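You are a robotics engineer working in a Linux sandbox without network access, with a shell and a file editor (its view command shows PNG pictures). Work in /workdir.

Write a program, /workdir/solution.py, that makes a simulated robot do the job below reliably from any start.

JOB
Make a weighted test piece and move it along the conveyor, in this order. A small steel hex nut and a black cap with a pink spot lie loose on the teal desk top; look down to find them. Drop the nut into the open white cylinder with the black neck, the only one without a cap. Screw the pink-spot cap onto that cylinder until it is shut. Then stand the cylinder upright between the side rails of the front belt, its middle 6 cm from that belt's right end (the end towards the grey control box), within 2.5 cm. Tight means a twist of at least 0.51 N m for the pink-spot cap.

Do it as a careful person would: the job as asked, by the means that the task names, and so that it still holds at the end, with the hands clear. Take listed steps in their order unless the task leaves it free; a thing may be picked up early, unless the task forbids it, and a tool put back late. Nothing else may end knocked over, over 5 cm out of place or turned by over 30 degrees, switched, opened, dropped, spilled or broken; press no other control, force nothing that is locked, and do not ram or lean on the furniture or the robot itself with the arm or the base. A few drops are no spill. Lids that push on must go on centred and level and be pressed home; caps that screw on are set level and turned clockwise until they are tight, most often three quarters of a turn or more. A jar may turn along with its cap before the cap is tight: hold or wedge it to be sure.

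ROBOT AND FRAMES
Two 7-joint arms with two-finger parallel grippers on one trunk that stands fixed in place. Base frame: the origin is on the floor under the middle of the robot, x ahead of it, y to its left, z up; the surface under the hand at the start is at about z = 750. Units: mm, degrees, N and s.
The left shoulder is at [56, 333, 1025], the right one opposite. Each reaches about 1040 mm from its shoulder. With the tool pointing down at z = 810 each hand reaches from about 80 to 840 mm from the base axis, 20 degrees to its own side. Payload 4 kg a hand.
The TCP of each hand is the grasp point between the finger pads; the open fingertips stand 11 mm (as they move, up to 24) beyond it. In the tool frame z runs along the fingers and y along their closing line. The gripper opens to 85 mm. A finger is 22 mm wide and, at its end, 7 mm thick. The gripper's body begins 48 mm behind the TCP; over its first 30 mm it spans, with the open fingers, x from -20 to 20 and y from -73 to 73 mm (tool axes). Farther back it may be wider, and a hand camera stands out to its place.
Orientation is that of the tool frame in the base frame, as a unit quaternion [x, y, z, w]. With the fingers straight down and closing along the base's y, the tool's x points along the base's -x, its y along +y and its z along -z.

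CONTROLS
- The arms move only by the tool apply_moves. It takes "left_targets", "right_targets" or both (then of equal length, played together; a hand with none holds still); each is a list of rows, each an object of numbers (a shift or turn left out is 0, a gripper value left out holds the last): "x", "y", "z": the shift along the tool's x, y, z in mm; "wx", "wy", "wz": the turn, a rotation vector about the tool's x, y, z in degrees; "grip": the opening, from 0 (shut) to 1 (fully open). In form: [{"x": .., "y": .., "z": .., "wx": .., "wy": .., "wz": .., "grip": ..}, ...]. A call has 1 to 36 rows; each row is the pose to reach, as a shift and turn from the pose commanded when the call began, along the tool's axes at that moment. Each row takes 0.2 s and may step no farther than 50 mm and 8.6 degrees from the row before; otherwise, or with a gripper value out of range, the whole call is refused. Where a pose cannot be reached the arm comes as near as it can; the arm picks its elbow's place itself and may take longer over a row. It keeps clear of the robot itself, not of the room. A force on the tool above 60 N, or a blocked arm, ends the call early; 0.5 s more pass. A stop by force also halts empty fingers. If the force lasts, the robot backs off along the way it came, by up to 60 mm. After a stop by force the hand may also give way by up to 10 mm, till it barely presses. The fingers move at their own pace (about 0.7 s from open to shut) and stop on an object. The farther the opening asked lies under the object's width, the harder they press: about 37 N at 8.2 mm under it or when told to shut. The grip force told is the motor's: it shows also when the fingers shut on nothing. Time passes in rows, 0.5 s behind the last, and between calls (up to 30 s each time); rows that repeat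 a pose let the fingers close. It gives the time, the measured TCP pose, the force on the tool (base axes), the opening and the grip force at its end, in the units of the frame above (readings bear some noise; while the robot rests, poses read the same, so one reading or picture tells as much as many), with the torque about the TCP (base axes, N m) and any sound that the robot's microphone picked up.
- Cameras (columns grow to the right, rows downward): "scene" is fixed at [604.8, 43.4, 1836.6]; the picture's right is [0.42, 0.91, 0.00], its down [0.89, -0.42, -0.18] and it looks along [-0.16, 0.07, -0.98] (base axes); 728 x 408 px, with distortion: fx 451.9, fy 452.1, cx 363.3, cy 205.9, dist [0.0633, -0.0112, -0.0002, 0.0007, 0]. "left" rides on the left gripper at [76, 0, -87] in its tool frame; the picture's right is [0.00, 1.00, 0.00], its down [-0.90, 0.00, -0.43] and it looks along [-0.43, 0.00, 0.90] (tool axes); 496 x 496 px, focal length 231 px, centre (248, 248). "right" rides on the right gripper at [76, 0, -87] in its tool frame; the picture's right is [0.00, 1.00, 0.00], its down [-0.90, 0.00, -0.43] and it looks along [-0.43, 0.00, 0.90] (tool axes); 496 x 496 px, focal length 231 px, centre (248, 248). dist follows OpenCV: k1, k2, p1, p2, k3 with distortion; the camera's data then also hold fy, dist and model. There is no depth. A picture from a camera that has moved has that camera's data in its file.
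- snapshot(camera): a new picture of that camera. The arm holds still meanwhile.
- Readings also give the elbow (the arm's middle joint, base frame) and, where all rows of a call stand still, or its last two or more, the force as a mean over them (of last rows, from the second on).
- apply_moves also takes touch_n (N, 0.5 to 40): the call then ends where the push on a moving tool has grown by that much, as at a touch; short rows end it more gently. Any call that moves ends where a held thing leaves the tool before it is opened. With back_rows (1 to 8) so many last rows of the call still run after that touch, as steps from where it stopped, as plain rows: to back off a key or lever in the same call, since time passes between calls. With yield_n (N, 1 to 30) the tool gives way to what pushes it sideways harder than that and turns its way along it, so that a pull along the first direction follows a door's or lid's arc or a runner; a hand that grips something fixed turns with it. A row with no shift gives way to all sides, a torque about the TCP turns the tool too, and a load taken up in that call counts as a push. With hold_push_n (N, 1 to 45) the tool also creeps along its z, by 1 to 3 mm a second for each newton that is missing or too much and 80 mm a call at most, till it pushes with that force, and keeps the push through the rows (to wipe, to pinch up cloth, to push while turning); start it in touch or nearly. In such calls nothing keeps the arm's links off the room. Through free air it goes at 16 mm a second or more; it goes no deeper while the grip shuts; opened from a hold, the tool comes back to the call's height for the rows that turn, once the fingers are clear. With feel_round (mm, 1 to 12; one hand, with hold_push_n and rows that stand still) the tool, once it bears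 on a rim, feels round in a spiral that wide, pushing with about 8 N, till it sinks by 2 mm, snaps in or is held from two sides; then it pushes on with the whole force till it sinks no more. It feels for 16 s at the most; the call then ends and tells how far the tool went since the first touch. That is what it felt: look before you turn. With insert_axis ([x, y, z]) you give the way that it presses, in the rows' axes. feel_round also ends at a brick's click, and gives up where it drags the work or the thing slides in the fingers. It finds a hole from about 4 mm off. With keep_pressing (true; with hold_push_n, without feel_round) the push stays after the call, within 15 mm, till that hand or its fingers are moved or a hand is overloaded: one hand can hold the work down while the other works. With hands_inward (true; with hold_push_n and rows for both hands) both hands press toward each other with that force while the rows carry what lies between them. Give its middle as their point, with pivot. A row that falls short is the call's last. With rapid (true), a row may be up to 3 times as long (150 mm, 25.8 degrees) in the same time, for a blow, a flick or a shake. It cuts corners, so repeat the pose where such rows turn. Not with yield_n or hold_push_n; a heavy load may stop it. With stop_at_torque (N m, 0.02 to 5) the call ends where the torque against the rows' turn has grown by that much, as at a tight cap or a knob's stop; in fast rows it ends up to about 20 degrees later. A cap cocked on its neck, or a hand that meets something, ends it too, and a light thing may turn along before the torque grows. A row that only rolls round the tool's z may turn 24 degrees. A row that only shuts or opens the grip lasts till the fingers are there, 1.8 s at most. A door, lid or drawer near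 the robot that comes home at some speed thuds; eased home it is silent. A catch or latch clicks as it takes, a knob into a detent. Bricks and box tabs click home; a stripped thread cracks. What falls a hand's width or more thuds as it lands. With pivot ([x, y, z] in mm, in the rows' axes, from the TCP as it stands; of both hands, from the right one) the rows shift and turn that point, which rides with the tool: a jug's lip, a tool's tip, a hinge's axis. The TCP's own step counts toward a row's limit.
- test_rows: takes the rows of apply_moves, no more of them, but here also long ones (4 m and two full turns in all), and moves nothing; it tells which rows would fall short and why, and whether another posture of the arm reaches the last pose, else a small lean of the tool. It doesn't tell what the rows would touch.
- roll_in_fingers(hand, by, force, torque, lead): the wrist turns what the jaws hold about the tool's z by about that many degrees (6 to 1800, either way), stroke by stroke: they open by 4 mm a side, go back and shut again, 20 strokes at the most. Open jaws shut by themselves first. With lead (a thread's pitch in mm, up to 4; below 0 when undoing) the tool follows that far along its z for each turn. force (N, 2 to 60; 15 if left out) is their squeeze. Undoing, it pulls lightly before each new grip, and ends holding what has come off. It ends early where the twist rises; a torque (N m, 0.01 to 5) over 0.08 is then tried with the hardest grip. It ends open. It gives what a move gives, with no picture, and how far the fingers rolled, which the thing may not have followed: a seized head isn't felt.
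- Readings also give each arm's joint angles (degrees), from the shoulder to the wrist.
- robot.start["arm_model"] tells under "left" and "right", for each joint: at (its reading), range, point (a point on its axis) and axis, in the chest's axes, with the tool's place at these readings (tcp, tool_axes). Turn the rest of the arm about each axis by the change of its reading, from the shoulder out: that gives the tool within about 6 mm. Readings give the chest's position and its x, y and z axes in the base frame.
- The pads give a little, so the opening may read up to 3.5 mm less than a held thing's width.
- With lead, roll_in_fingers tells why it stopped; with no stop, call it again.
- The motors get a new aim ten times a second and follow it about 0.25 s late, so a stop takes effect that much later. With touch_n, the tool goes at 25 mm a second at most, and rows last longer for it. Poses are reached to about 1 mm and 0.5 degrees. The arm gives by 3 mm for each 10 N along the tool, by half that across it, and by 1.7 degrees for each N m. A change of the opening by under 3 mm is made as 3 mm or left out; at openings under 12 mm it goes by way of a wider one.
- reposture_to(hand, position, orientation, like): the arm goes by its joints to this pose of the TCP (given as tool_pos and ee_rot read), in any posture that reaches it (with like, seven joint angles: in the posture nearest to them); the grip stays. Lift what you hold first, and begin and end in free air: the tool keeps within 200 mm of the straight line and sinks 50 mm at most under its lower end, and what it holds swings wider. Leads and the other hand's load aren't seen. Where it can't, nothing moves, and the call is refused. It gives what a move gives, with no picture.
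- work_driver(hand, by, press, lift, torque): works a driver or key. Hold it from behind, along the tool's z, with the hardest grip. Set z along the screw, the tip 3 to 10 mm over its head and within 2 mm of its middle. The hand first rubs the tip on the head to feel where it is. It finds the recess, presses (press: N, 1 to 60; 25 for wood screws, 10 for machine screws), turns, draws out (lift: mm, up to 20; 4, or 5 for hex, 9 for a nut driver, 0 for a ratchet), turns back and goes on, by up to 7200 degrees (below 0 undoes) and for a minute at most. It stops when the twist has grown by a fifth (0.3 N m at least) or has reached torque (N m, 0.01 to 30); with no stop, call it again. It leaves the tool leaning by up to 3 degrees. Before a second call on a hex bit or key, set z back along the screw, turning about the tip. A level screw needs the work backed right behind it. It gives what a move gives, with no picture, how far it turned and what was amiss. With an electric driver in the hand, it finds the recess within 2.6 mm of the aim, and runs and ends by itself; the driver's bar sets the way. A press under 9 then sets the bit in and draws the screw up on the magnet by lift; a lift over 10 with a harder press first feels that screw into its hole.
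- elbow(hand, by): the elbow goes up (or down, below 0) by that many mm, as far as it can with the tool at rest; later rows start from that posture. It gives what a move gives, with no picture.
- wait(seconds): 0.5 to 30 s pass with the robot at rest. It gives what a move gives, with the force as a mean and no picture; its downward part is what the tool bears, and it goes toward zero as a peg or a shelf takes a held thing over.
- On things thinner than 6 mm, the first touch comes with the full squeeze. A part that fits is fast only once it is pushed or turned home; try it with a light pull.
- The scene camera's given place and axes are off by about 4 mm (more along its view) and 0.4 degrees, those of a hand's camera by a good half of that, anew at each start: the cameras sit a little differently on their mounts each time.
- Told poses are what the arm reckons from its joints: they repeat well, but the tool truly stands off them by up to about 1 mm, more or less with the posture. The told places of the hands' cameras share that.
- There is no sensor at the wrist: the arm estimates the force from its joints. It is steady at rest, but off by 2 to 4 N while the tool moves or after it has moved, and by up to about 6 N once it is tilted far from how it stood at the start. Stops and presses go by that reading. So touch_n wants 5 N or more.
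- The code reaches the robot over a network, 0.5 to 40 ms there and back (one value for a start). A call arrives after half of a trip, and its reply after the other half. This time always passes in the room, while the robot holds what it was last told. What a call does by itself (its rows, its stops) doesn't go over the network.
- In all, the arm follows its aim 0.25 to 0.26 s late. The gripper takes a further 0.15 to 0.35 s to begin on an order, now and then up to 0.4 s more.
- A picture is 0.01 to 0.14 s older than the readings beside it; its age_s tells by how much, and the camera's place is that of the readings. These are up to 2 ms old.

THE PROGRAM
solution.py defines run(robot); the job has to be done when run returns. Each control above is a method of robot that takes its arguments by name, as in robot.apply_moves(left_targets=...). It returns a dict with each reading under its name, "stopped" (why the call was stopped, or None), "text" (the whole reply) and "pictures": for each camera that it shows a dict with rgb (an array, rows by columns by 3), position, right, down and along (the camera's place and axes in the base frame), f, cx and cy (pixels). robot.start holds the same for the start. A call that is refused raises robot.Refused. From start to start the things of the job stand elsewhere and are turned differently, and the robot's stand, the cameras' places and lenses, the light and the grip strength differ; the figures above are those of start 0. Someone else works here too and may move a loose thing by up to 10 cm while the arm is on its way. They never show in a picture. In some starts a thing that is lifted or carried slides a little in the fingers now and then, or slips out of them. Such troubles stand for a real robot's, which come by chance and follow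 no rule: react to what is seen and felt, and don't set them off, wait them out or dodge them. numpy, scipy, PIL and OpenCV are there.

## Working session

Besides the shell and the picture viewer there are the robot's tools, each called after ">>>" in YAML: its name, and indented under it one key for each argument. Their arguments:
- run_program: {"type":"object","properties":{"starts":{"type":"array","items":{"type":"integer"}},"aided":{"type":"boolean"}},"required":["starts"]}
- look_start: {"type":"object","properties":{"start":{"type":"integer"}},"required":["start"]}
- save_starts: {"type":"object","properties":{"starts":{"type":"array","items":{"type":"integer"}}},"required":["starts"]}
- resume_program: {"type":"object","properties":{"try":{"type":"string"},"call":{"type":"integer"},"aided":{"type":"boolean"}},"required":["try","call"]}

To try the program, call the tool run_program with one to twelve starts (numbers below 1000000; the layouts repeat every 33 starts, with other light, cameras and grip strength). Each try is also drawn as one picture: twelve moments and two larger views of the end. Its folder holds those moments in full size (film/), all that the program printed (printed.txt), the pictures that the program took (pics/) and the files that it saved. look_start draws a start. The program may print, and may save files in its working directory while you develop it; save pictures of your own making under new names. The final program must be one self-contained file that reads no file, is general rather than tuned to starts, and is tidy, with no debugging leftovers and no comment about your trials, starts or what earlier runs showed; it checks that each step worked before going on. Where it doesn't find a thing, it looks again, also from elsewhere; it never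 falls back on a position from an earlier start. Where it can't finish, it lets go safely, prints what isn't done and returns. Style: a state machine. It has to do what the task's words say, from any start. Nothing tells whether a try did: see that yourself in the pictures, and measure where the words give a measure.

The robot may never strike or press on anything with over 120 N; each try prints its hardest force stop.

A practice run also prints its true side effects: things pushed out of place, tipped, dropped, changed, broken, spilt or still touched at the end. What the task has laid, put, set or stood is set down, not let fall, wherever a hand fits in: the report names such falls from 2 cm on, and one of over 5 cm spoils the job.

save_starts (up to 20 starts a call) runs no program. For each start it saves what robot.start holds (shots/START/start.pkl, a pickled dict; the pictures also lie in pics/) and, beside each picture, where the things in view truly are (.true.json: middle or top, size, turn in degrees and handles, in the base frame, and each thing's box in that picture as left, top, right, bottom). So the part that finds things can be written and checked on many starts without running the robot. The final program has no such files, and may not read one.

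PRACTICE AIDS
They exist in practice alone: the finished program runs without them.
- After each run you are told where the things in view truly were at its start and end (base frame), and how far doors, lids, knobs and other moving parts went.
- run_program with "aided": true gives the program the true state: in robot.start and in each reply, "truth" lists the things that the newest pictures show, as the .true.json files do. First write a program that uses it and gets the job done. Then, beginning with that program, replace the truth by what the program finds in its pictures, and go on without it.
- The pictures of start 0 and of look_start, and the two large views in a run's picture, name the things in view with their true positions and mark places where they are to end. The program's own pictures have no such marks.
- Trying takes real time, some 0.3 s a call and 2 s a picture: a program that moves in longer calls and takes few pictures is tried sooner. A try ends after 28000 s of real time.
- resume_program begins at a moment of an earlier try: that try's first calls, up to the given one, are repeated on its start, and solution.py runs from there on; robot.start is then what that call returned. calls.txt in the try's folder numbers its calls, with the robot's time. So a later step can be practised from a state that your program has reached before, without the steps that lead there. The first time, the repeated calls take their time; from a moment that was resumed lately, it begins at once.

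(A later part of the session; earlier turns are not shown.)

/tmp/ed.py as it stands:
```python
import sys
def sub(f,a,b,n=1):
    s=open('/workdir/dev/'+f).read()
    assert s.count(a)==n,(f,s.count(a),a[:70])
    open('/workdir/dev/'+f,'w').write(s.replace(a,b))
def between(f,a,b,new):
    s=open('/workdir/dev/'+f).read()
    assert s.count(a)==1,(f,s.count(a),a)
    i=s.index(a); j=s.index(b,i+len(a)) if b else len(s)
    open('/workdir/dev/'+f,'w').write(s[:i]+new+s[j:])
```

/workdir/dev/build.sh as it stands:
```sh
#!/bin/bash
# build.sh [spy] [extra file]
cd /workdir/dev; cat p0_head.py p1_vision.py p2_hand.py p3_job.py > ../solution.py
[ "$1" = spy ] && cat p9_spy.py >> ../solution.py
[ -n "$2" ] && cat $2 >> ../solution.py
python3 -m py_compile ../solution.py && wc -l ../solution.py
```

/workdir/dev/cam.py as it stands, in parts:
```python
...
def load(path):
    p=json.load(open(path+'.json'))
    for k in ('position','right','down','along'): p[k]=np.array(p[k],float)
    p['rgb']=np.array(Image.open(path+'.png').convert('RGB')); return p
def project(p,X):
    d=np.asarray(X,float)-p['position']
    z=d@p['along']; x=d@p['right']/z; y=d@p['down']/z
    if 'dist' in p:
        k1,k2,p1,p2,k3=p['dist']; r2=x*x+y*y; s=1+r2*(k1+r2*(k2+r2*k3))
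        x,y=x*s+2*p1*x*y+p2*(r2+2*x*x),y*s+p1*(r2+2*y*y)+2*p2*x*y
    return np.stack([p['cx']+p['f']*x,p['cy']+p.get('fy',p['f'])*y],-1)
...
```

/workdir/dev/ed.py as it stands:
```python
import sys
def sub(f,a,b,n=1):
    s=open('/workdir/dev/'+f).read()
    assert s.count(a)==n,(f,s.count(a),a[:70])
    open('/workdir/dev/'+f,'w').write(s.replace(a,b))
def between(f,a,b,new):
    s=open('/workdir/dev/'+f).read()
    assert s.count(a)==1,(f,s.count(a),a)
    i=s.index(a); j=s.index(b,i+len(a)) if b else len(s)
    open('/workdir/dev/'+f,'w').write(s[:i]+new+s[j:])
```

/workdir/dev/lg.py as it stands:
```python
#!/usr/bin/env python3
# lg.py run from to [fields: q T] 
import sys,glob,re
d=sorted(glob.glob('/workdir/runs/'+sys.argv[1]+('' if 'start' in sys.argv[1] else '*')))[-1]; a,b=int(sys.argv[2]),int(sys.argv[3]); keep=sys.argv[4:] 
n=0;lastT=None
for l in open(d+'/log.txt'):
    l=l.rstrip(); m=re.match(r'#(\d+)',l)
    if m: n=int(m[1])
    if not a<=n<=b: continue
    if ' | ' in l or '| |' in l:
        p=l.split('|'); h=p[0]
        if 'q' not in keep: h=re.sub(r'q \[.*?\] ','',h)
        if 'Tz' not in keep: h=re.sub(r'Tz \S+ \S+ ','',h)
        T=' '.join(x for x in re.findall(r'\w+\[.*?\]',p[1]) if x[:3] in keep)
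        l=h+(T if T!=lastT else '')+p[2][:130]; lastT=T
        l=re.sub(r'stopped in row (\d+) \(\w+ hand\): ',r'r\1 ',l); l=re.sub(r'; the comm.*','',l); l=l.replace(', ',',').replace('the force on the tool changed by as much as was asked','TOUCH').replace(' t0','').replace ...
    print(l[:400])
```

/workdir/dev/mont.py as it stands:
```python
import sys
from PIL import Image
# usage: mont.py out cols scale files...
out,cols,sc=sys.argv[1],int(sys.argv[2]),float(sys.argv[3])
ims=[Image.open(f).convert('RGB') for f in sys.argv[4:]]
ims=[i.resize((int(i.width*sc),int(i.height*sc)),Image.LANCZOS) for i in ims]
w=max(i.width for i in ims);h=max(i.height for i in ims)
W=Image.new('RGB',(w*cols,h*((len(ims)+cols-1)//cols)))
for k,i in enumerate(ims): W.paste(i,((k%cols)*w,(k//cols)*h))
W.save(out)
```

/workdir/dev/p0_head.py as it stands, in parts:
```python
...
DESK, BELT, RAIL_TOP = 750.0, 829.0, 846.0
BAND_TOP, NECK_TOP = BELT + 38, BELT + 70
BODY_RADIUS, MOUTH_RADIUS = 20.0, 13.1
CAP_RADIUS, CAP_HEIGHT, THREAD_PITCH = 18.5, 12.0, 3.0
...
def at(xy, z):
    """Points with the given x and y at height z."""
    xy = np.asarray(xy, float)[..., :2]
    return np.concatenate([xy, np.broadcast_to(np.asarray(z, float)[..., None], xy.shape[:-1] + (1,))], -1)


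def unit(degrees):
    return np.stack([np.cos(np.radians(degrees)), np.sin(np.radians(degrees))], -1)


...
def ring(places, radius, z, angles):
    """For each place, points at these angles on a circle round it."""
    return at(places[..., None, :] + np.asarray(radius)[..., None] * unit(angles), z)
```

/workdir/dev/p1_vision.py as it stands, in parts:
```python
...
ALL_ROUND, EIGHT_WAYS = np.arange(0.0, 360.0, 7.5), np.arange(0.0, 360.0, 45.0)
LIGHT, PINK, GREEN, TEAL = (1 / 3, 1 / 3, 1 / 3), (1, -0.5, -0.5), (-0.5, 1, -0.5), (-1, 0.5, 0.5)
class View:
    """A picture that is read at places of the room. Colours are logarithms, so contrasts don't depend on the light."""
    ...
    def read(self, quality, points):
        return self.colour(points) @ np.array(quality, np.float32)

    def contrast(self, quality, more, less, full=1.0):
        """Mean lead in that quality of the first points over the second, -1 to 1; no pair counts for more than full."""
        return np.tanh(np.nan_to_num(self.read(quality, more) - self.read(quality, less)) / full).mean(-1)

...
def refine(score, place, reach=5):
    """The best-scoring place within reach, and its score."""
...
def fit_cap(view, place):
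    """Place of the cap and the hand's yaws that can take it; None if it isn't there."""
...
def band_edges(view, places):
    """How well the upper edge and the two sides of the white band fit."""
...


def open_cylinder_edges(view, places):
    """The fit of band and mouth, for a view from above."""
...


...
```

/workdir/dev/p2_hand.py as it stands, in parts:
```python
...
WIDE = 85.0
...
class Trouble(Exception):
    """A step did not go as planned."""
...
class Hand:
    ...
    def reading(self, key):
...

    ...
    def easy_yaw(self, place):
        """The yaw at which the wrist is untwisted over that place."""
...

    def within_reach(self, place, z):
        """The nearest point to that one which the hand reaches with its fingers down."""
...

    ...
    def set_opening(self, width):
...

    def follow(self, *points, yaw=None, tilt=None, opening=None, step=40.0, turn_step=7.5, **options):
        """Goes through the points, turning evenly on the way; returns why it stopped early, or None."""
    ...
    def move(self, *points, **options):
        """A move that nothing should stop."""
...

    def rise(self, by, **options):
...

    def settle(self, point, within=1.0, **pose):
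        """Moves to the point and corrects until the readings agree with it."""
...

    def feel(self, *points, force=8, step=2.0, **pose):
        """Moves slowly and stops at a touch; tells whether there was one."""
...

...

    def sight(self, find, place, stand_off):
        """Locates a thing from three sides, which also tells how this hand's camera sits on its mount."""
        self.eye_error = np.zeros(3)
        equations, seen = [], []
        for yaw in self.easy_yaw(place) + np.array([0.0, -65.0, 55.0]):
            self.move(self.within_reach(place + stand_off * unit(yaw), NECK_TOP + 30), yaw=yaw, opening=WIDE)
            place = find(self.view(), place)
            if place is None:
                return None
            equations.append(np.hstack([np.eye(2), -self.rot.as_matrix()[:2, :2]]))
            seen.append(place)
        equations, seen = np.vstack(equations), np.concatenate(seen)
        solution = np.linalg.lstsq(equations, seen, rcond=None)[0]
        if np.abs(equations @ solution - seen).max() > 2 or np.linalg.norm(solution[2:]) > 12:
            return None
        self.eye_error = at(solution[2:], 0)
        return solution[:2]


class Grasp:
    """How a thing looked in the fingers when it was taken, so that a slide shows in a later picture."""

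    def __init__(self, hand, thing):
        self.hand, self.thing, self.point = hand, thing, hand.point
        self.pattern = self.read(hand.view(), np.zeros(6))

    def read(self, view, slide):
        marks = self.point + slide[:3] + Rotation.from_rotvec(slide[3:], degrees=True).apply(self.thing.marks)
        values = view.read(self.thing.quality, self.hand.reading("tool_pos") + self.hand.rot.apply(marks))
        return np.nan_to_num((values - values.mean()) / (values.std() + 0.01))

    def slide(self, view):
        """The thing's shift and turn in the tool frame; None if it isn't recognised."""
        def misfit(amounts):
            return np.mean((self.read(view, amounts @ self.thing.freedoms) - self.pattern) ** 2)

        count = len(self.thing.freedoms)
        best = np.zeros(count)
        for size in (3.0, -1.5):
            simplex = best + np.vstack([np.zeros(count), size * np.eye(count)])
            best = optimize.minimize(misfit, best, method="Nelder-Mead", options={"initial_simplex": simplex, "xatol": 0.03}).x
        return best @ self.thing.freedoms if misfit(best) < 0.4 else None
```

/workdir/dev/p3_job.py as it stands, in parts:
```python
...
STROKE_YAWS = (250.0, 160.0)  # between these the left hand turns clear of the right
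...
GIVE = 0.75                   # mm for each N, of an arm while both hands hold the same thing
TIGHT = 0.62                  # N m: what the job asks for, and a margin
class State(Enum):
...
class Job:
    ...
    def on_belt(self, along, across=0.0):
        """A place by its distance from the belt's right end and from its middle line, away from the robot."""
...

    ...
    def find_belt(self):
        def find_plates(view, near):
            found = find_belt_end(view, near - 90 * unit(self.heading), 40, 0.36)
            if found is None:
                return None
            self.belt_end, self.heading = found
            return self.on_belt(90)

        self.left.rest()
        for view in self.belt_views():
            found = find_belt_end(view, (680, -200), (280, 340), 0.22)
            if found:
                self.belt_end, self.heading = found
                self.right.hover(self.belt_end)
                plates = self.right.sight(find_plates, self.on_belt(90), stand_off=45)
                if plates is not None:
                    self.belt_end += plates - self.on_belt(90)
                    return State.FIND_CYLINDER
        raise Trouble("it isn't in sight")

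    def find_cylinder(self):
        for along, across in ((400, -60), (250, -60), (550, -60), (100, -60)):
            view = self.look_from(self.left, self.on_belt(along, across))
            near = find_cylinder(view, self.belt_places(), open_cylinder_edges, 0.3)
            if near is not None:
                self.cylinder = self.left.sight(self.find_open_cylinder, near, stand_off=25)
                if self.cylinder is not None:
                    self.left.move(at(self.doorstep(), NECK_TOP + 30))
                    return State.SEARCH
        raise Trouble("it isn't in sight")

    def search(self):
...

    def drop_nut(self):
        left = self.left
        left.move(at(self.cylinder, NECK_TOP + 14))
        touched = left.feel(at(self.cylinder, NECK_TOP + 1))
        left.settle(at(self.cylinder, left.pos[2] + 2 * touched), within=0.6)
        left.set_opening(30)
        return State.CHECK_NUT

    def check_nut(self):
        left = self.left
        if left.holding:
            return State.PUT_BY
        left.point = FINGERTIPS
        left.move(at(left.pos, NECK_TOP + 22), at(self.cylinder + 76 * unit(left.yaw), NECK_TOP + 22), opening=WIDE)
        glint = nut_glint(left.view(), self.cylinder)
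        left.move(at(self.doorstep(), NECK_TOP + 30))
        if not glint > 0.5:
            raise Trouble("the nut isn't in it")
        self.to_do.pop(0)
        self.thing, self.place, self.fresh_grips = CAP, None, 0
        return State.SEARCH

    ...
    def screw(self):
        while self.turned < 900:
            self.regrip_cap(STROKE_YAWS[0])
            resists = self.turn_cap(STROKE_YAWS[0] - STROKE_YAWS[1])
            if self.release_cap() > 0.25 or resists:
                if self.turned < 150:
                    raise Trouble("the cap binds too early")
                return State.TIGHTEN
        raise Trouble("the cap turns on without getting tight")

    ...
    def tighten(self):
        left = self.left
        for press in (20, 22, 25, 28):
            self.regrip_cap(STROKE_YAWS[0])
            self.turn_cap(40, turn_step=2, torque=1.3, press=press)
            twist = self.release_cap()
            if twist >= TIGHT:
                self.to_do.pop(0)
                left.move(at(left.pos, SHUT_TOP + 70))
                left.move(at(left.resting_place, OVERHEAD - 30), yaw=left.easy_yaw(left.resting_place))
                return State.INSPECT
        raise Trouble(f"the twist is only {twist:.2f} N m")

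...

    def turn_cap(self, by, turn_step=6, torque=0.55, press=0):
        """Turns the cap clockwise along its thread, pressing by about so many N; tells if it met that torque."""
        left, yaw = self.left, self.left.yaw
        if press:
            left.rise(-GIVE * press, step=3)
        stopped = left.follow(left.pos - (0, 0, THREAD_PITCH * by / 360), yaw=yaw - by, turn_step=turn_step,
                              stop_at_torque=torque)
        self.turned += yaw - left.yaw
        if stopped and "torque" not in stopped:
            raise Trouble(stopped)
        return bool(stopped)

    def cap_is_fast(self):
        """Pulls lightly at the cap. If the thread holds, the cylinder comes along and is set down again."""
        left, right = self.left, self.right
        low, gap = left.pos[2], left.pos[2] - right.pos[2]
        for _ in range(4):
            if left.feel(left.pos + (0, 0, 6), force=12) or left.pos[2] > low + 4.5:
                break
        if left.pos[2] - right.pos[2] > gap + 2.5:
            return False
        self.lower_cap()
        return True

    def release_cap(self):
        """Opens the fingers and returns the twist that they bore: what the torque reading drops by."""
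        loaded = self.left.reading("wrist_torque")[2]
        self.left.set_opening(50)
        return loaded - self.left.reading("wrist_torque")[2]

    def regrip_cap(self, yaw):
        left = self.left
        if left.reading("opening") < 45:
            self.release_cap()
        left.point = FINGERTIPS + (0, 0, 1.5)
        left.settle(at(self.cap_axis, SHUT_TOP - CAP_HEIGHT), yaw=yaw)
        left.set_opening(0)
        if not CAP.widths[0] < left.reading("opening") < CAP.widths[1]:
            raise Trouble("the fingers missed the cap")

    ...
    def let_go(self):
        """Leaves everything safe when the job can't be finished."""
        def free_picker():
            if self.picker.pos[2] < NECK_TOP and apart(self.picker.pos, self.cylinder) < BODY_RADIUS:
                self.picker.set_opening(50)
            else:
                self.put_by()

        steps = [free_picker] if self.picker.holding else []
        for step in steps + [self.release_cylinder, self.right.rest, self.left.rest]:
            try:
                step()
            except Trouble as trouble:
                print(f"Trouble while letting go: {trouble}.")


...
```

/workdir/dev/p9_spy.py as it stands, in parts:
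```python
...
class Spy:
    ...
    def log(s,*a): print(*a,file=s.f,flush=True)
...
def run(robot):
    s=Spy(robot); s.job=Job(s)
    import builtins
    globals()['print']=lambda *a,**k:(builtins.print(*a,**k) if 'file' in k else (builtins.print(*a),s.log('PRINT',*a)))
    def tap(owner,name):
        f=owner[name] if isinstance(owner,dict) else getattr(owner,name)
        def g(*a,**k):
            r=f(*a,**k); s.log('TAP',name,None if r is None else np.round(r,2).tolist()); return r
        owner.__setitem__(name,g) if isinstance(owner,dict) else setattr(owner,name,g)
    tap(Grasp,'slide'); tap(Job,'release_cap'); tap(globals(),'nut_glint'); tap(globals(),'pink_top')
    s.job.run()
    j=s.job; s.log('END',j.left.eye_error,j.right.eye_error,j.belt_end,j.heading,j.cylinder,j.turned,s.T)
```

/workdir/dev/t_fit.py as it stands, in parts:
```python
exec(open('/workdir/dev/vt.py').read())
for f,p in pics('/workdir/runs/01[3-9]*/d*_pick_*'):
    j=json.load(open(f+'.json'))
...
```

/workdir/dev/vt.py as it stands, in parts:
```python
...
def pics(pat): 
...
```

```bash
cd /workdir; dev/lg.py 018_start4 20 56 nut cap cyl
```

```text
#20 SNAP d07_search_scene
#21 45.4 pick aL [389.4,-247.9,811.6] y120 F [1,1,4] o 85.3 0 nut[382,-247,754,92,0] cap[420,-70,756,-90,0] cyl[600,289,864,-90,0]
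#22 SNAP d08_pick_left
#23 47.4 pick aL [379.5,-245.0,800.6] y93 F [2,-1,-1] o 35.7 0 
#24 48.5 pick aL [378.6,-244.6,769.2] y93 F [2,0,2] o 35.7 0 
#25 SNAP d09_pick_left
#26 49.3 pick aL [380.5,-244.5,764.6] y93 F [3,1,3] o 35.7 0 
#27 51.8 pick aL [379.8,-244.6,749.8] y92 F [2,2,2] o 35.9 1  r10 TOUCH
#28 52.6 pick aL [380.7,-244.8,752.3] y92 F [0,2,2] o 35.7 0 
#29 54.0 pick aL [380.7,-244.9,752.2] y92 F [0,2,2] o 16.0 42 
#30 SNAP d10_pick_left
#31 55.1 pick aL [380.2,-245.2,770.8] y92 F [2,1,2] o 16.0 42 nut[381,-248,775,92,0] cap[420,-70,756,-90,0] cyl[600,289,864,-90,0]
#32 58.9 bring aL [427.8,249.8,771.9] y205 F [0,1,2] o 16.0 42 nut[431,251,776,-155,0] cap[420,-70,756,-90,0] cyl[600,289,864,-90,0]
#33 60.2 bring aL [428.2,248.4,927.2] y205 F [2,2,1] o 16.0 42 nut[431,250,931,-155,0] cap[420,-70,756,-90,0] cyl[600,289,864,-90,0]
#34 61.7 aim aL [575.5,278.9,927.1] y205 F [1,0,0] o 16.0 41 nut[579,281,931,-155,0] cap[420,-70,756,-90,0] cyl[600,289,864,-90,0]
#35 SNAP d11_aim_left
TAP slide [0.41, 0.0, 0.29, 0.0, 0.0, 0.0]
#36 62.6 drop_nut aL [597.6,288.8,912.4] y205 F [-1,0,2] o 16.0 42 nut[600,290,917,-155,0] cap[420,-70,756,-90,0] cyl[600,289,864,-90,0]
#37 64.5 drop_nut aL [598.1,288.9,900.8] y205 F [2,-1,3] o 16.0 41 nut[601,290,905,-155,0] cap[420,-70,756,-90,0] cyl[600,289,864,-90,0]
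#38 65.3 drop_nut aL [597.7,289.4,900.1] y205 F [2,0,2] o 16.0 42 nut[600,291,904,-155,0] cap[420,-70,756,-90,0] cyl[600,289,864,-90,0]
#39 66.4 drop_nut aL [597.7,289.5,900.2] y205 F [2,0,2] o 30.4 0 nut[588,289,841,95,90] cap[420,-70,756,-90,0] cyl[595,289,864,-99,0]
#40 68.0 check_nut aL [529.0,256.6,921.8] y205 F [2,-1,2] o 85.3 0 
#41 SNAP d12_check_nut_left
TAP nut_glint 2.08
#42 69.2 check_nut aL [427.8,249.6,928.6] y205 F [0,0,2] o 85.3 0 
#43 SNAP d13_search_scene
#44 72.9 pick aL [426.2,-72.4,809.7] y132 F [0,0,3] o 85.3 0 
#45 SNAP d14_pick_left
#46 74.2 pick aL [417.3,-69.3,801.0] y135 F [1,0,1] o 56.5 0 
#47 75.3 pick aL [417.6,-67.8,769.4] y135 F [0,0,4] o 56.5 0 
#48 SNAP d15_pick_left
#49 76.1 pick aL [414.2,-67.9,763.7] y135 F [0,-1,2] o 56.5 0 
#50 78.7 pick aL [414.3,-66.1,746.3] y135 F [1,1,4] o 56.5 0  r10 TOUCH
#51 79.5 pick aL [413.8,-68.0,751.4] y135 F [1,1,2] o 56.5 0 
#52 81.1 pick aL [413.9,-68.1,751.4] y135 F [1,1,2] o 37.2 41 nut[588,289,841,95,90] cap[418,-72,756,-91,0] cyl[595,289,864,-99,0]
#53 SNAP d16_pick_left
#54 82.3 pick aL [413.8,-67.2,769.4] y135 F [0,-1,1] o 37.2 41 nut[588,289,841,95,90] cap[419,-71,776,-91,0] cyl[595,289,864,-99,0]
#55 84.9 bring aL [427.2,249.8,770.6] y205 F [0,0,1] o 37.2 41 nut[588,289,841,95,90] cap[433,252,773,-25,0] cyl[595,289,864,-99,0]
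#56 86.3 bring aL [428.5,248.4,927.8] y205 F [0,1,2] o 37.2 41 nut[588,289,841,95,90] cap[434,251,930,-25,0] cyl[595,289,864,-99,0]
```

```bash
cd /workdir; cat > dev/t_cyl.py <<'E'
exec(open('/workdir/dev/vt.py').read())
for pat in sys.argv[1:]:
  for f,p in pics('/workdir/runs/'+pat):
    j=json.load(open(f+'.json')); T=j['T']; t=np.array(T['cyl'][:2]); v=View(p)
    R=Rotation.from_quat(j['rot'])
    mouth=lambda P: v.contrast(LIGHT, *(ring(P, MOUTH_RADIUS + d, NECK_TOP, ALL_ROUND) for d in (0.8, -0.8)), 0.5)
    out=[]
    for sc in (lambda P:open_cylinder_edges(v,P),lambda P:band_edges(v,P)[0],mouth):
        r,s=refine(sc,t,8); out.append('%s %.2f'%(R.inv().apply(at(r-t,0))[:2],s))
    print(f[14:],*out,'eye',R.inv().apply(j['shift'])[:2])
E
python3 dev/t_cyl.py '018*/d*find_cyl*' '018*/d*aim*'; sed -i "s#01\[3-9\]\*#'+sys.argv[1]+'#" dev/t_fit.py; python3 dev/t_fit.py '018*'; cd runs/018_start4; python3 ../../dev/mont.py /tmp/m.png 3 1 d04_*.png d14_*.png d15_*.png
```

```text
018_start1/d03_find_cylinder_left [-0.82 -2.69] 0.79 [-1.1  -3.03] 0.80 [-0.53 -2.34] 0.82 eye [0. 0.]
018_start1/d04_find_cylinder_left [-0.81 -2.75] 0.75 [-0.81 -2.75] 0.62 [-0.39 -2.58] 0.90 eye [0. 0.]
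018_start1/d05_find_cylinder_left [-1.34 -2.66] 0.76 [-1.71 -2.8 ] 0.69 [-0.7  -2.63] 0.87 eye [0. 0.]
018_start1/d06_find_cylinder_left [-0.   -2.56] 0.71 [-0.28 -2.59] 0.62 [ 0.41 -2.37] 0.86 eye [0. 0.]
018_start2/d03_find_cylinder_left [-0.88 -4.32] 0.68 [-0.98 -4.7 ] 0.65 [-0.78 -3.93] 0.75 eye [0. 0.]
018_start2/d04_find_cylinder_left [-1.16 -2.12] 0.74 [-1.16 -2.12] 0.63 [-1.16 -2.12] 0.84 eye [0. 0.]
018_start2/d05_find_cylinder_left [-1.52  0.07] 0.75 [-1.45 -0.12] 0.70 [-1.33  0.14] 0.80 eye [0. 0.]
018_start2/d06_find_cylinder_left [ 0.07 -3.41] 0.72 [ 0.35 -3.38] 0.62 [-0.09 -3.28] 0.85 eye [0. 0.]
018_start4/d03_find_cylinder_left [-3.84 -1.3 ] 0.74 [-3.89 -1.49] 0.70 [-3.54 -0.96] 0.81 eye [0. 0.]
018_start4/d04_find_cylinder_left [-3.99  0.3 ] 0.79 [-3.8   0.08] 0.68 [-4.17  0.51] 0.92 eye [0. 0.]
018_start4/d05_find_cylinder_left [-2.79  1.73] 0.75 [-2.79  1.73] 0.70 [-3.04  1.85] 0.80 eye [0. 0.]
018_start4/d06_find_cylinder_left [-3.27 -1.46] 0.77 [-3.11 -1.59] 0.69 [-3.7  -1.36] 0.86 eye [0. 0.]
018_start9/d03_find_cylinder_left [ 1.64 -1.66] 0.78 [ 1.69 -1.47] 0.83 [ 2.02 -1.76] 0.75 eye [0. 0.]
018_start9/d04_find_cylinder_left [ 1.4  -0.11] 0.81 [ 1.58 -0.33] 0.71 [1.21 0.1 ] 0.94 eye [0. 0.]
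018_start9/d05_find_cylinder_left [ 0.46 -0.68] 0.75 [ 0.46 -0.68] 0.73 [ 0.51 -0.24] 0.80 eye [0. 0.]
018_start9/d06_find_cylinder_left [1.22 0.55] 0.77 [1.35 0.71] 0.70 [0.94 0.52] 0.90 eye [0. 0.]
018_start1/d11_aim_left [-0.34 -2.59] 0.74 [-0.44 -2.85] 0.64 [-0.24 -2.32] 0.87 eye [0.74 2.18]
018_start1/d17_aim_left [-0.05 -1.79] 0.73 [ 0.03 -1.97] 0.64 [ 0.13 -1.7 ] 0.83 eye [0.74 2.18]
018_start2/d15_aim_left [-0.79 -3.02] 0.72 [-0.53 -3.12] 0.60 [-1.06 -2.92] 0.85 eye [-0.36  1.17]
018_start2/d21_aim_left [-0.7  -2.31] 0.65 [-0.17 -2.5 ] 0.63 [-0.96 -2.21] 0.72 eye [-0.36  1.17]
018_start4/d11_aim_left [-4.05 -0.78] 0.78 [-3.96 -0.96] 0.68 [-4.5  -0.77] 0.92 eye [ 2.18 -0.07]
018_start4/d17_aim_left [-3.23 -0.17] 0.66 [-3.23 -0.17] 0.72 [-3.21  0.28] 0.61 eye [ 2.18 -0.07]
018_start4/d18_aim_left [-3.23 -0.17] 0.69 [-3.05 -0.09] 0.67 [-3.31  0.01] 0.74 eye [ 2.18 -0.07]
018_start9/d11_aim_left [1.45 0.68] 0.77 [1.71 0.58] 0.65 [1.   0.69] 0.93 eye [-0.52 -0.22]
018_start9/d17_aim_left [2.   0.92] 0.76 [2.08 0.74] 0.66 [1.55 0.94] 0.90 eye [-0.52 -0.22]
018_start1/d08_pick_left nut z833 toward -0.4 side -0.9 like 0.64
018_start1/d09_pick_left nut z792 toward 0.5 side -0.3 like 0.44
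018_start1/d14_pick_left cap z834 toward 0.2 side -0.9 like 0.71
018_start1/d15_pick_left cap z793 toward -0.0 side -0.8 like 0.66
018_start2/d08_pick_right nut z833 toward -3.0 side 0.2 like 0.85
018_start2/d09_pick_right nut z793 toward -3.0 side -0.3 like 0.85
018_start2/d12_pick_left nut z833 toward -3.6 side -1.0 like 0.61
018_start2/d13_pick_left nut z792 toward -3.3 side -1.7 like 0.53
018_start2/d18_pick_left cap z832 toward -2.7 side -0.1 like 0.62
018_start2/d19_pick_left cap z793 toward -6.0 side 1.3 like 0.52
018_start4/d08_pick_left nut z835 toward -3.1 side 1.3 like 0.82
018_start4/d09_pick_left nut z792 toward -2.6 side 2.0 like 0.76
018_start4/d14_pick_left cap z833 toward -2.7 side 1.0 like 0.33
018_start4/d15_pick_left cap z792 toward -3.4 side 1.7 like 0.20
018_start9/d08_pick_left nut z835 toward 0.6 side -0.7 like 0.73
018_start9/d09_pick_left nut z793 toward -0.3 side 0.3 like 0.69
018_start9/d14_pick_left cap z834 toward 1.0 side 0.0 like 0.66
018_start9/d15_pick_left cap z793 toward 0.4 side 0.4 like 0.65
```

View /tmp/m.png

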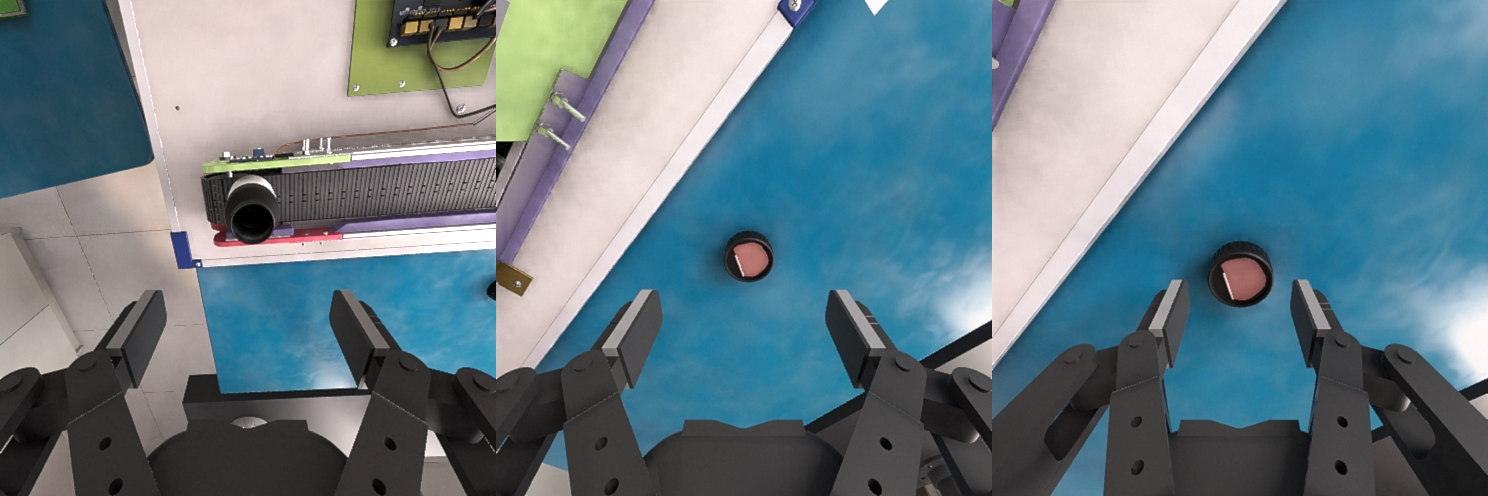

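```bash
cd /workdir; cat dev/cam.py | head -30; cat > dev/t_capfit.py <<'E'
exec(open('/workdir/dev/vt.py').read())
from PIL import ImageDraw
tiles=[]
for n in sys.argv[1:]:
  for f,p in pics('/workdir/runs/'+n+'*'):
    j=json.load(open(f+'.json')); t=np.array(j['T']['cap'][:2]); v=View(p,np.array(j['shift']))
    m=fit_cap(v,np.array(j['place']))[0]; q=dict(p); q['position']=v.eye
    c=project(q,at(m,762)[None])[0]; S=5; x0,y0=int(c[0])-50,int(c[1])-55
    im=Image.fromarray(p['rgb']).crop((x0,y0,x0+100,y0+100)).resize((100*S,100*S),Image.BICUBIC); im=im.point(lambda a:255*(a/255)**0.6); d=ImageDraw.Draw(im)
    for z,col in ((762,'red'),(750,'yellow')):
        for u in project(q,ring(m,18.5,z,ALL_ROUND)): a,b=(u[0]-x0)*S,(u[1]-y0)*S; d.ellipse((a-1,b-1,a+1,b+1),fill=col)
    tiles.append(np.array(im)); print(f,m,t)
Image.fromarray(np.hstack(tiles)).save('/tmp/m.png')
E
python3 dev/t_capfit.py 018_start4/d15 018_start2/d19 018_start1/d15
```

```text
import json, numpy as np, cv2
from PIL import Image
def load(path):
    p=json.load(open(path+'.json'))
    for k in ('position','right','down','along'): p[k]=np.array(p[k],float)
    p['rgb']=np.array(Image.open(path+'.png').convert('RGB')); return p
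def project(p,X):
    d=np.asarray(X,float)-p['position']
    z=d@p['along']; x=d@p['right']/z; y=d@p['down']/z
    if 'dist' in p:
        k1,k2,p1,p2,k3=p['dist']; r2=x*x+y*y; s=1+r2*(k1+r2*(k2+r2*k3))
        x,y=x*s+2*p1*x*y+p2*(r2+2*x*x),y*s+p1*(r2+2*y*y)+2*p2*x*y
    return np.stack([p['cx']+p['f']*x,p['cy']+p.get('fy',p['f'])*y],-1)
def plane(p,o,u,v,ur,vr,res,gamma=1,grid=10):
    U,V=np.meshgrid(np.arange(ur[0],ur[1],res),np.arange(vr[0],vr[1],res))
    X=np.array(o,float)+U[...,None]*np.array(u,float)+V[...,None]*np.array(v,float)
    m=project(p,X).astype(np.float32)-0.5
    im=cv2.remap(p['rgb'],m[...,0],m[...,1],cv2.INTER_CUBIC)
    im=(255*(im/255.)**gamma).astype(np.uint8)
    if grid:
        for a in range(int(np.ceil(ur[0]/grid))*grid,int(ur[1]),grid):
            c=int(round((a-ur[0])/res)); im[::6,c]=(255,255,0); cv2.putText(im,str(a),(c+1,10),0,.35,(255,255,0))
        for a in range(int(np.ceil(vr[0]/grid))*grid,int(vr[1]),grid):
            c=int(round((a-vr[0])/res)); im[c,::6]=(255,255,0); cv2.putText(im,str(abs(a)),(1,c-1),0,.35,(255,255,0))
    return im
/workdir/runs/018_start4/d15_pick_left [414.2 -67.2] [420. -70.]
/workdir/runs/018_start2/d19_pick_left [415.4 -66. ] [420. -70.]
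/workdir/runs/018_start1/d15_pick_left [470.6 -69.4] [470. -70.]
```

View /tmp/m.png

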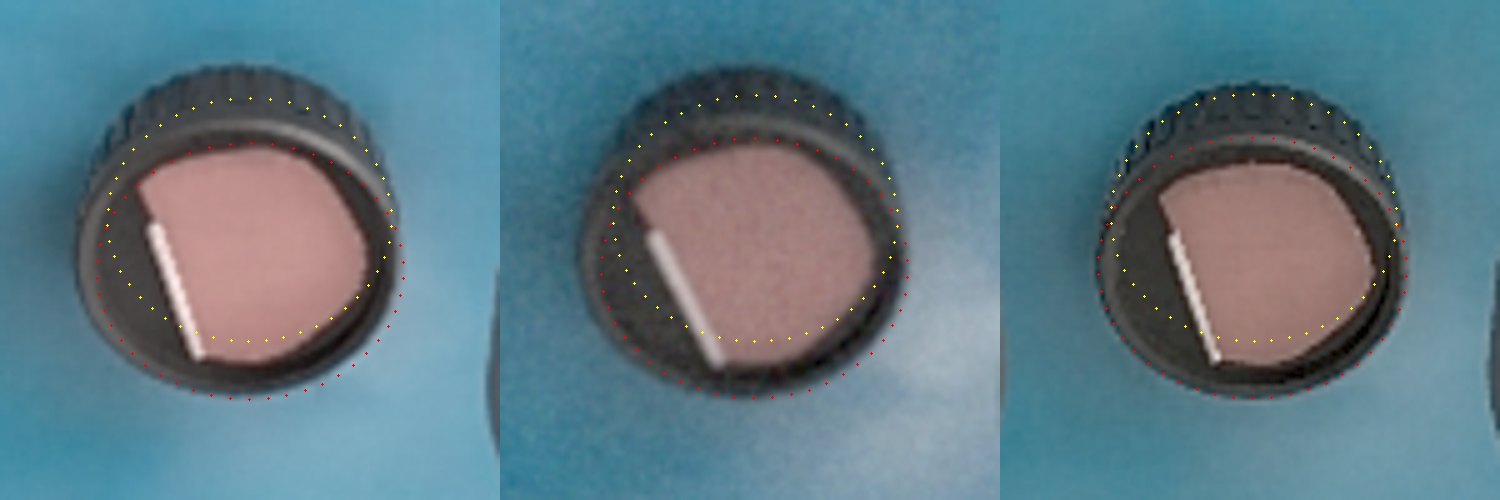

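```bash
cd /workdir; cat > /tmp/e2.py <<'E'
exec(open('/workdir/dev/ed.py').read())
between('p2_hand.py','    def sight(self','class Grasp','''    def sight(self, find, place, z, stand_off):
        """Locates a thing of height z from several sides, which also tells how the camera sits on its mount."""
        self.eye_error, shots = np.zeros(3), []
        for turn, aside in ((-60, 0), (0, -50), (0, 50), (55, 0)):
            yaw = self.easy_yaw(place) + turn
            lookout = place + stand_off * unit(yaw) + aside * unit(yaw + 90)
            self.move(self.within_reach(lookout, NECK_TOP + 30), yaw=yaw, opening=WIDE)
            view = self.view()
            shots.append((view.picture, self.rot))
            place = find(view, place)
            if place is None:
                return None
        for _ in range(2):
            equations, seen = [], []
            for picture, rot in shots:
                view = View(picture, rot.apply(self.eye_error))
                found, ray = find(view, place), at(place, z) - view.eye
                if found is None:
                    return None
                equations += list(np.c_[np.eye(2), np.c_[-np.eye(2), ray[:2] / ray[2]] @ rot.as_matrix()])
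                seen += list(found)
            solution = np.linalg.lstsq(equations, seen, rcond=None)[0]
            place, self.eye_error = solution[:2], self.eye_error + solution[2:]
        if np.abs(equations @ solution - seen).max() > 2.5 or np.linalg.norm(self.eye_error) > 20:
            self.eye_error = np.zeros(3)
            return None
        return place


''')
sub('p3_job.py','self.on_belt(90), stand_off=45)','self.on_belt(90), RAIL_TOP, stand_off=45)')
sub('p3_job.py','near, stand_off=25)','near, NECK_TOP - 10, stand_off=25)')
between('p3_job.py','    def drop_nut','    def check_nut','''    def drop_nut(self):
        left = self.left
        left.move(at(self.cylinder, NECK_TOP + 14))
        left.settle(at(self.cylinder, NECK_TOP + 6), within=0.6, step=4)
        left.feel(at(self.cylinder, NECK_TOP - 6), force=6, step=1.5)
        left.rise(1)
        left.set_opening(30)
        return State.CHECK_NUT

''')
sub('p3_job.py','''            resists = self.turn_cap(STROKE_YAWS[0] - STROKE_YAWS[1])
            if self.release_cap() > 0.25 or resists:
''','''            if self.turn_cap(STROKE_YAWS[0] - STROKE_YAWS[1]) > 0.35:
''')
sub('p3_job.py','''            self.turn_cap(40, turn_step=2, torque=1.3, press=press)
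            twist = self.release_cap()
            if twist >= TIGHT:
                self.to_do.pop(0)
''','''            twist = self.turn_cap(40, turn_step=2, torque=1.1, press=press)
            if twist >= TIGHT:
                self.to_do.pop(0)
                left.set_opening(50)
''')
between('p3_job.py','    def turn_cap(self','    def cap_is_fast','''    def turn_cap(self, by, turn_step=6, torque=0.55, press=0):
        """Turns the cap clockwise along its thread, up to that torque and pressing by so many N; returns the twist."""
        def twist():
            return (left.reading("wrist_torque")[2] - self.right.reading("wrist_torque")[2]) / 2

        left = self.left
        if press:
            left.rise(-GIVE * press, step=3)
        yaw, slack = left.yaw, twist()
        stopped = left.follow(left.pos - (0, 0, THREAD_PITCH * by / 360), yaw=yaw - by, turn_step=turn_step,
                              stop_at_torque=torque)
        self.turned += yaw - left.yaw
        if stopped and "torque" not in stopped:
            raise Trouble(stopped)
        reached = torque if stopped else twist() - slack
        if press and not stopped:
            left.rise(GIVE * press, step=3)
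        return reached

''')
between('p3_job.py','    def release_cap','    def regrip_cap','')
sub('p3_job.py','''        if left.reading("opening") < 45:
            self.release_cap()
''','''        left.set_opening(50)
''')
sub('p3_job.py','[self.release_cylinder, self.right.rest, self.left.rest]','[self.left.rest, self.release_cylinder, self.right.rest]')
sub('p9_spy.py',"tap(Job,'release_cap')","tap(Job,'turn_cap'); tap(Hand,'sight')")
E
python3 /tmp/e2.py && dev/build.sh spy
cat > dev/sum.py <<'E'
#!/usr/bin/env python3
import sys,glob,re,ast
for d in sorted(glob.glob('/workdir/runs/'+sys.argv[1]+'*')):
    L=open(d+'/log.txt').read().split('\n'); print('==',d[14:])
    taps={}
    for l in L:
        if l.startswith('TAP'): taps.setdefault(l.split()[1],[]).append(l.split(None,2)[2].replace(', ',','))
    print(' ; '.join(k+' '+' '.join(v) for k,v in taps.items()))
    T=lambda l,n:(lambda m: m and ast.literal_eval(m[1]))(re.search(n+r'(\[.*?\])',l))
    dn=[l for l in L if ' drop_nut a' in l]
    if dn and T(dn[-1],'nut'): print(' drop',re.search(r'\[.*?\]',dn[-2])[0],T(dn[-2],'nut'),T(dn[-2],'cyl'),'->',T(dn[-1],'nut'),T(dn[-1],'cyl'))
    sc=[l for l in L if ' set_cap a' in l]
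    if sc: print(' set',re.search(r'\[.*?\]',sc[-1])[0],T(sc[-1],'cap'),T(sc[-1],'cyl'),'felt' if any('first touch' in l for l in L) else '')
    e=[l for l in L if l.startswith('END')]
    if e:
        s=re.sub(r'(\.\d)\d+(?!e)',r'\1',e[0].split('{')[0]); t=ast.literal_eval('{'+e[0].split('{',1)[1])
        rel=''
        if sc and T(sc[-1],'cap'): rel='REL %d'%((T(sc[-1],'cap')[3]-T(sc[-1],'cyl')[3]-t['cap'][3]+t['cyl'][3])%360)
        print(' ',re.sub(r'\s+',' ',s),rel,t.get('goal'),t.get('cyl'))
E
chmod +x dev/sum.py; dev/sum.py 018 | grep -E "==|END"
```

```text
990 ../solution.py
== 018_start1
  END [0.7 2.1 0. ] [ 2.2 -1.5 0. ] [ 648.0 -188.6] 91.0 [ 646.7 -128.4] 299.7  REL 270 [648.0, -130.0, 829.0, -90.0, 0] [645.0, -130.0, 864.0, -114.0, 0]
== 018_start2
  END [-0.3 1.1 0. ] [0.0 0.0 0. ] [ 595.1 -188.7] 90.0 [ 593.9 -128.9] 289.9  REL 265 [598.0, -130.0, 829.0, -90.0, 0] [595.0, -129.0, 864.0, -119.0, 0]
== 018_start4
  END [ 2.1 -0.0 0. ] [-2.8 2.0 0. ] [ 597.6 -188.4] 90.0 [593.9 288.6] 399.6  REL 270 [598.0, -130.0, 829.0, -90.0, 0] [596.0, 286.0, 864.0, -140.0, 0]
== 018_start9
  END [-0.5 -0.2 0. ] [-1.3 -0.1 0. ] [ 600.1 -188.2] 92.0 [ 596.5 -128.3 ] 292.7  REL 260 [598.0, -130.0, 829.0, -90.0, 0] [596.0, -129.0, 864.0, -117.0, 0]
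```

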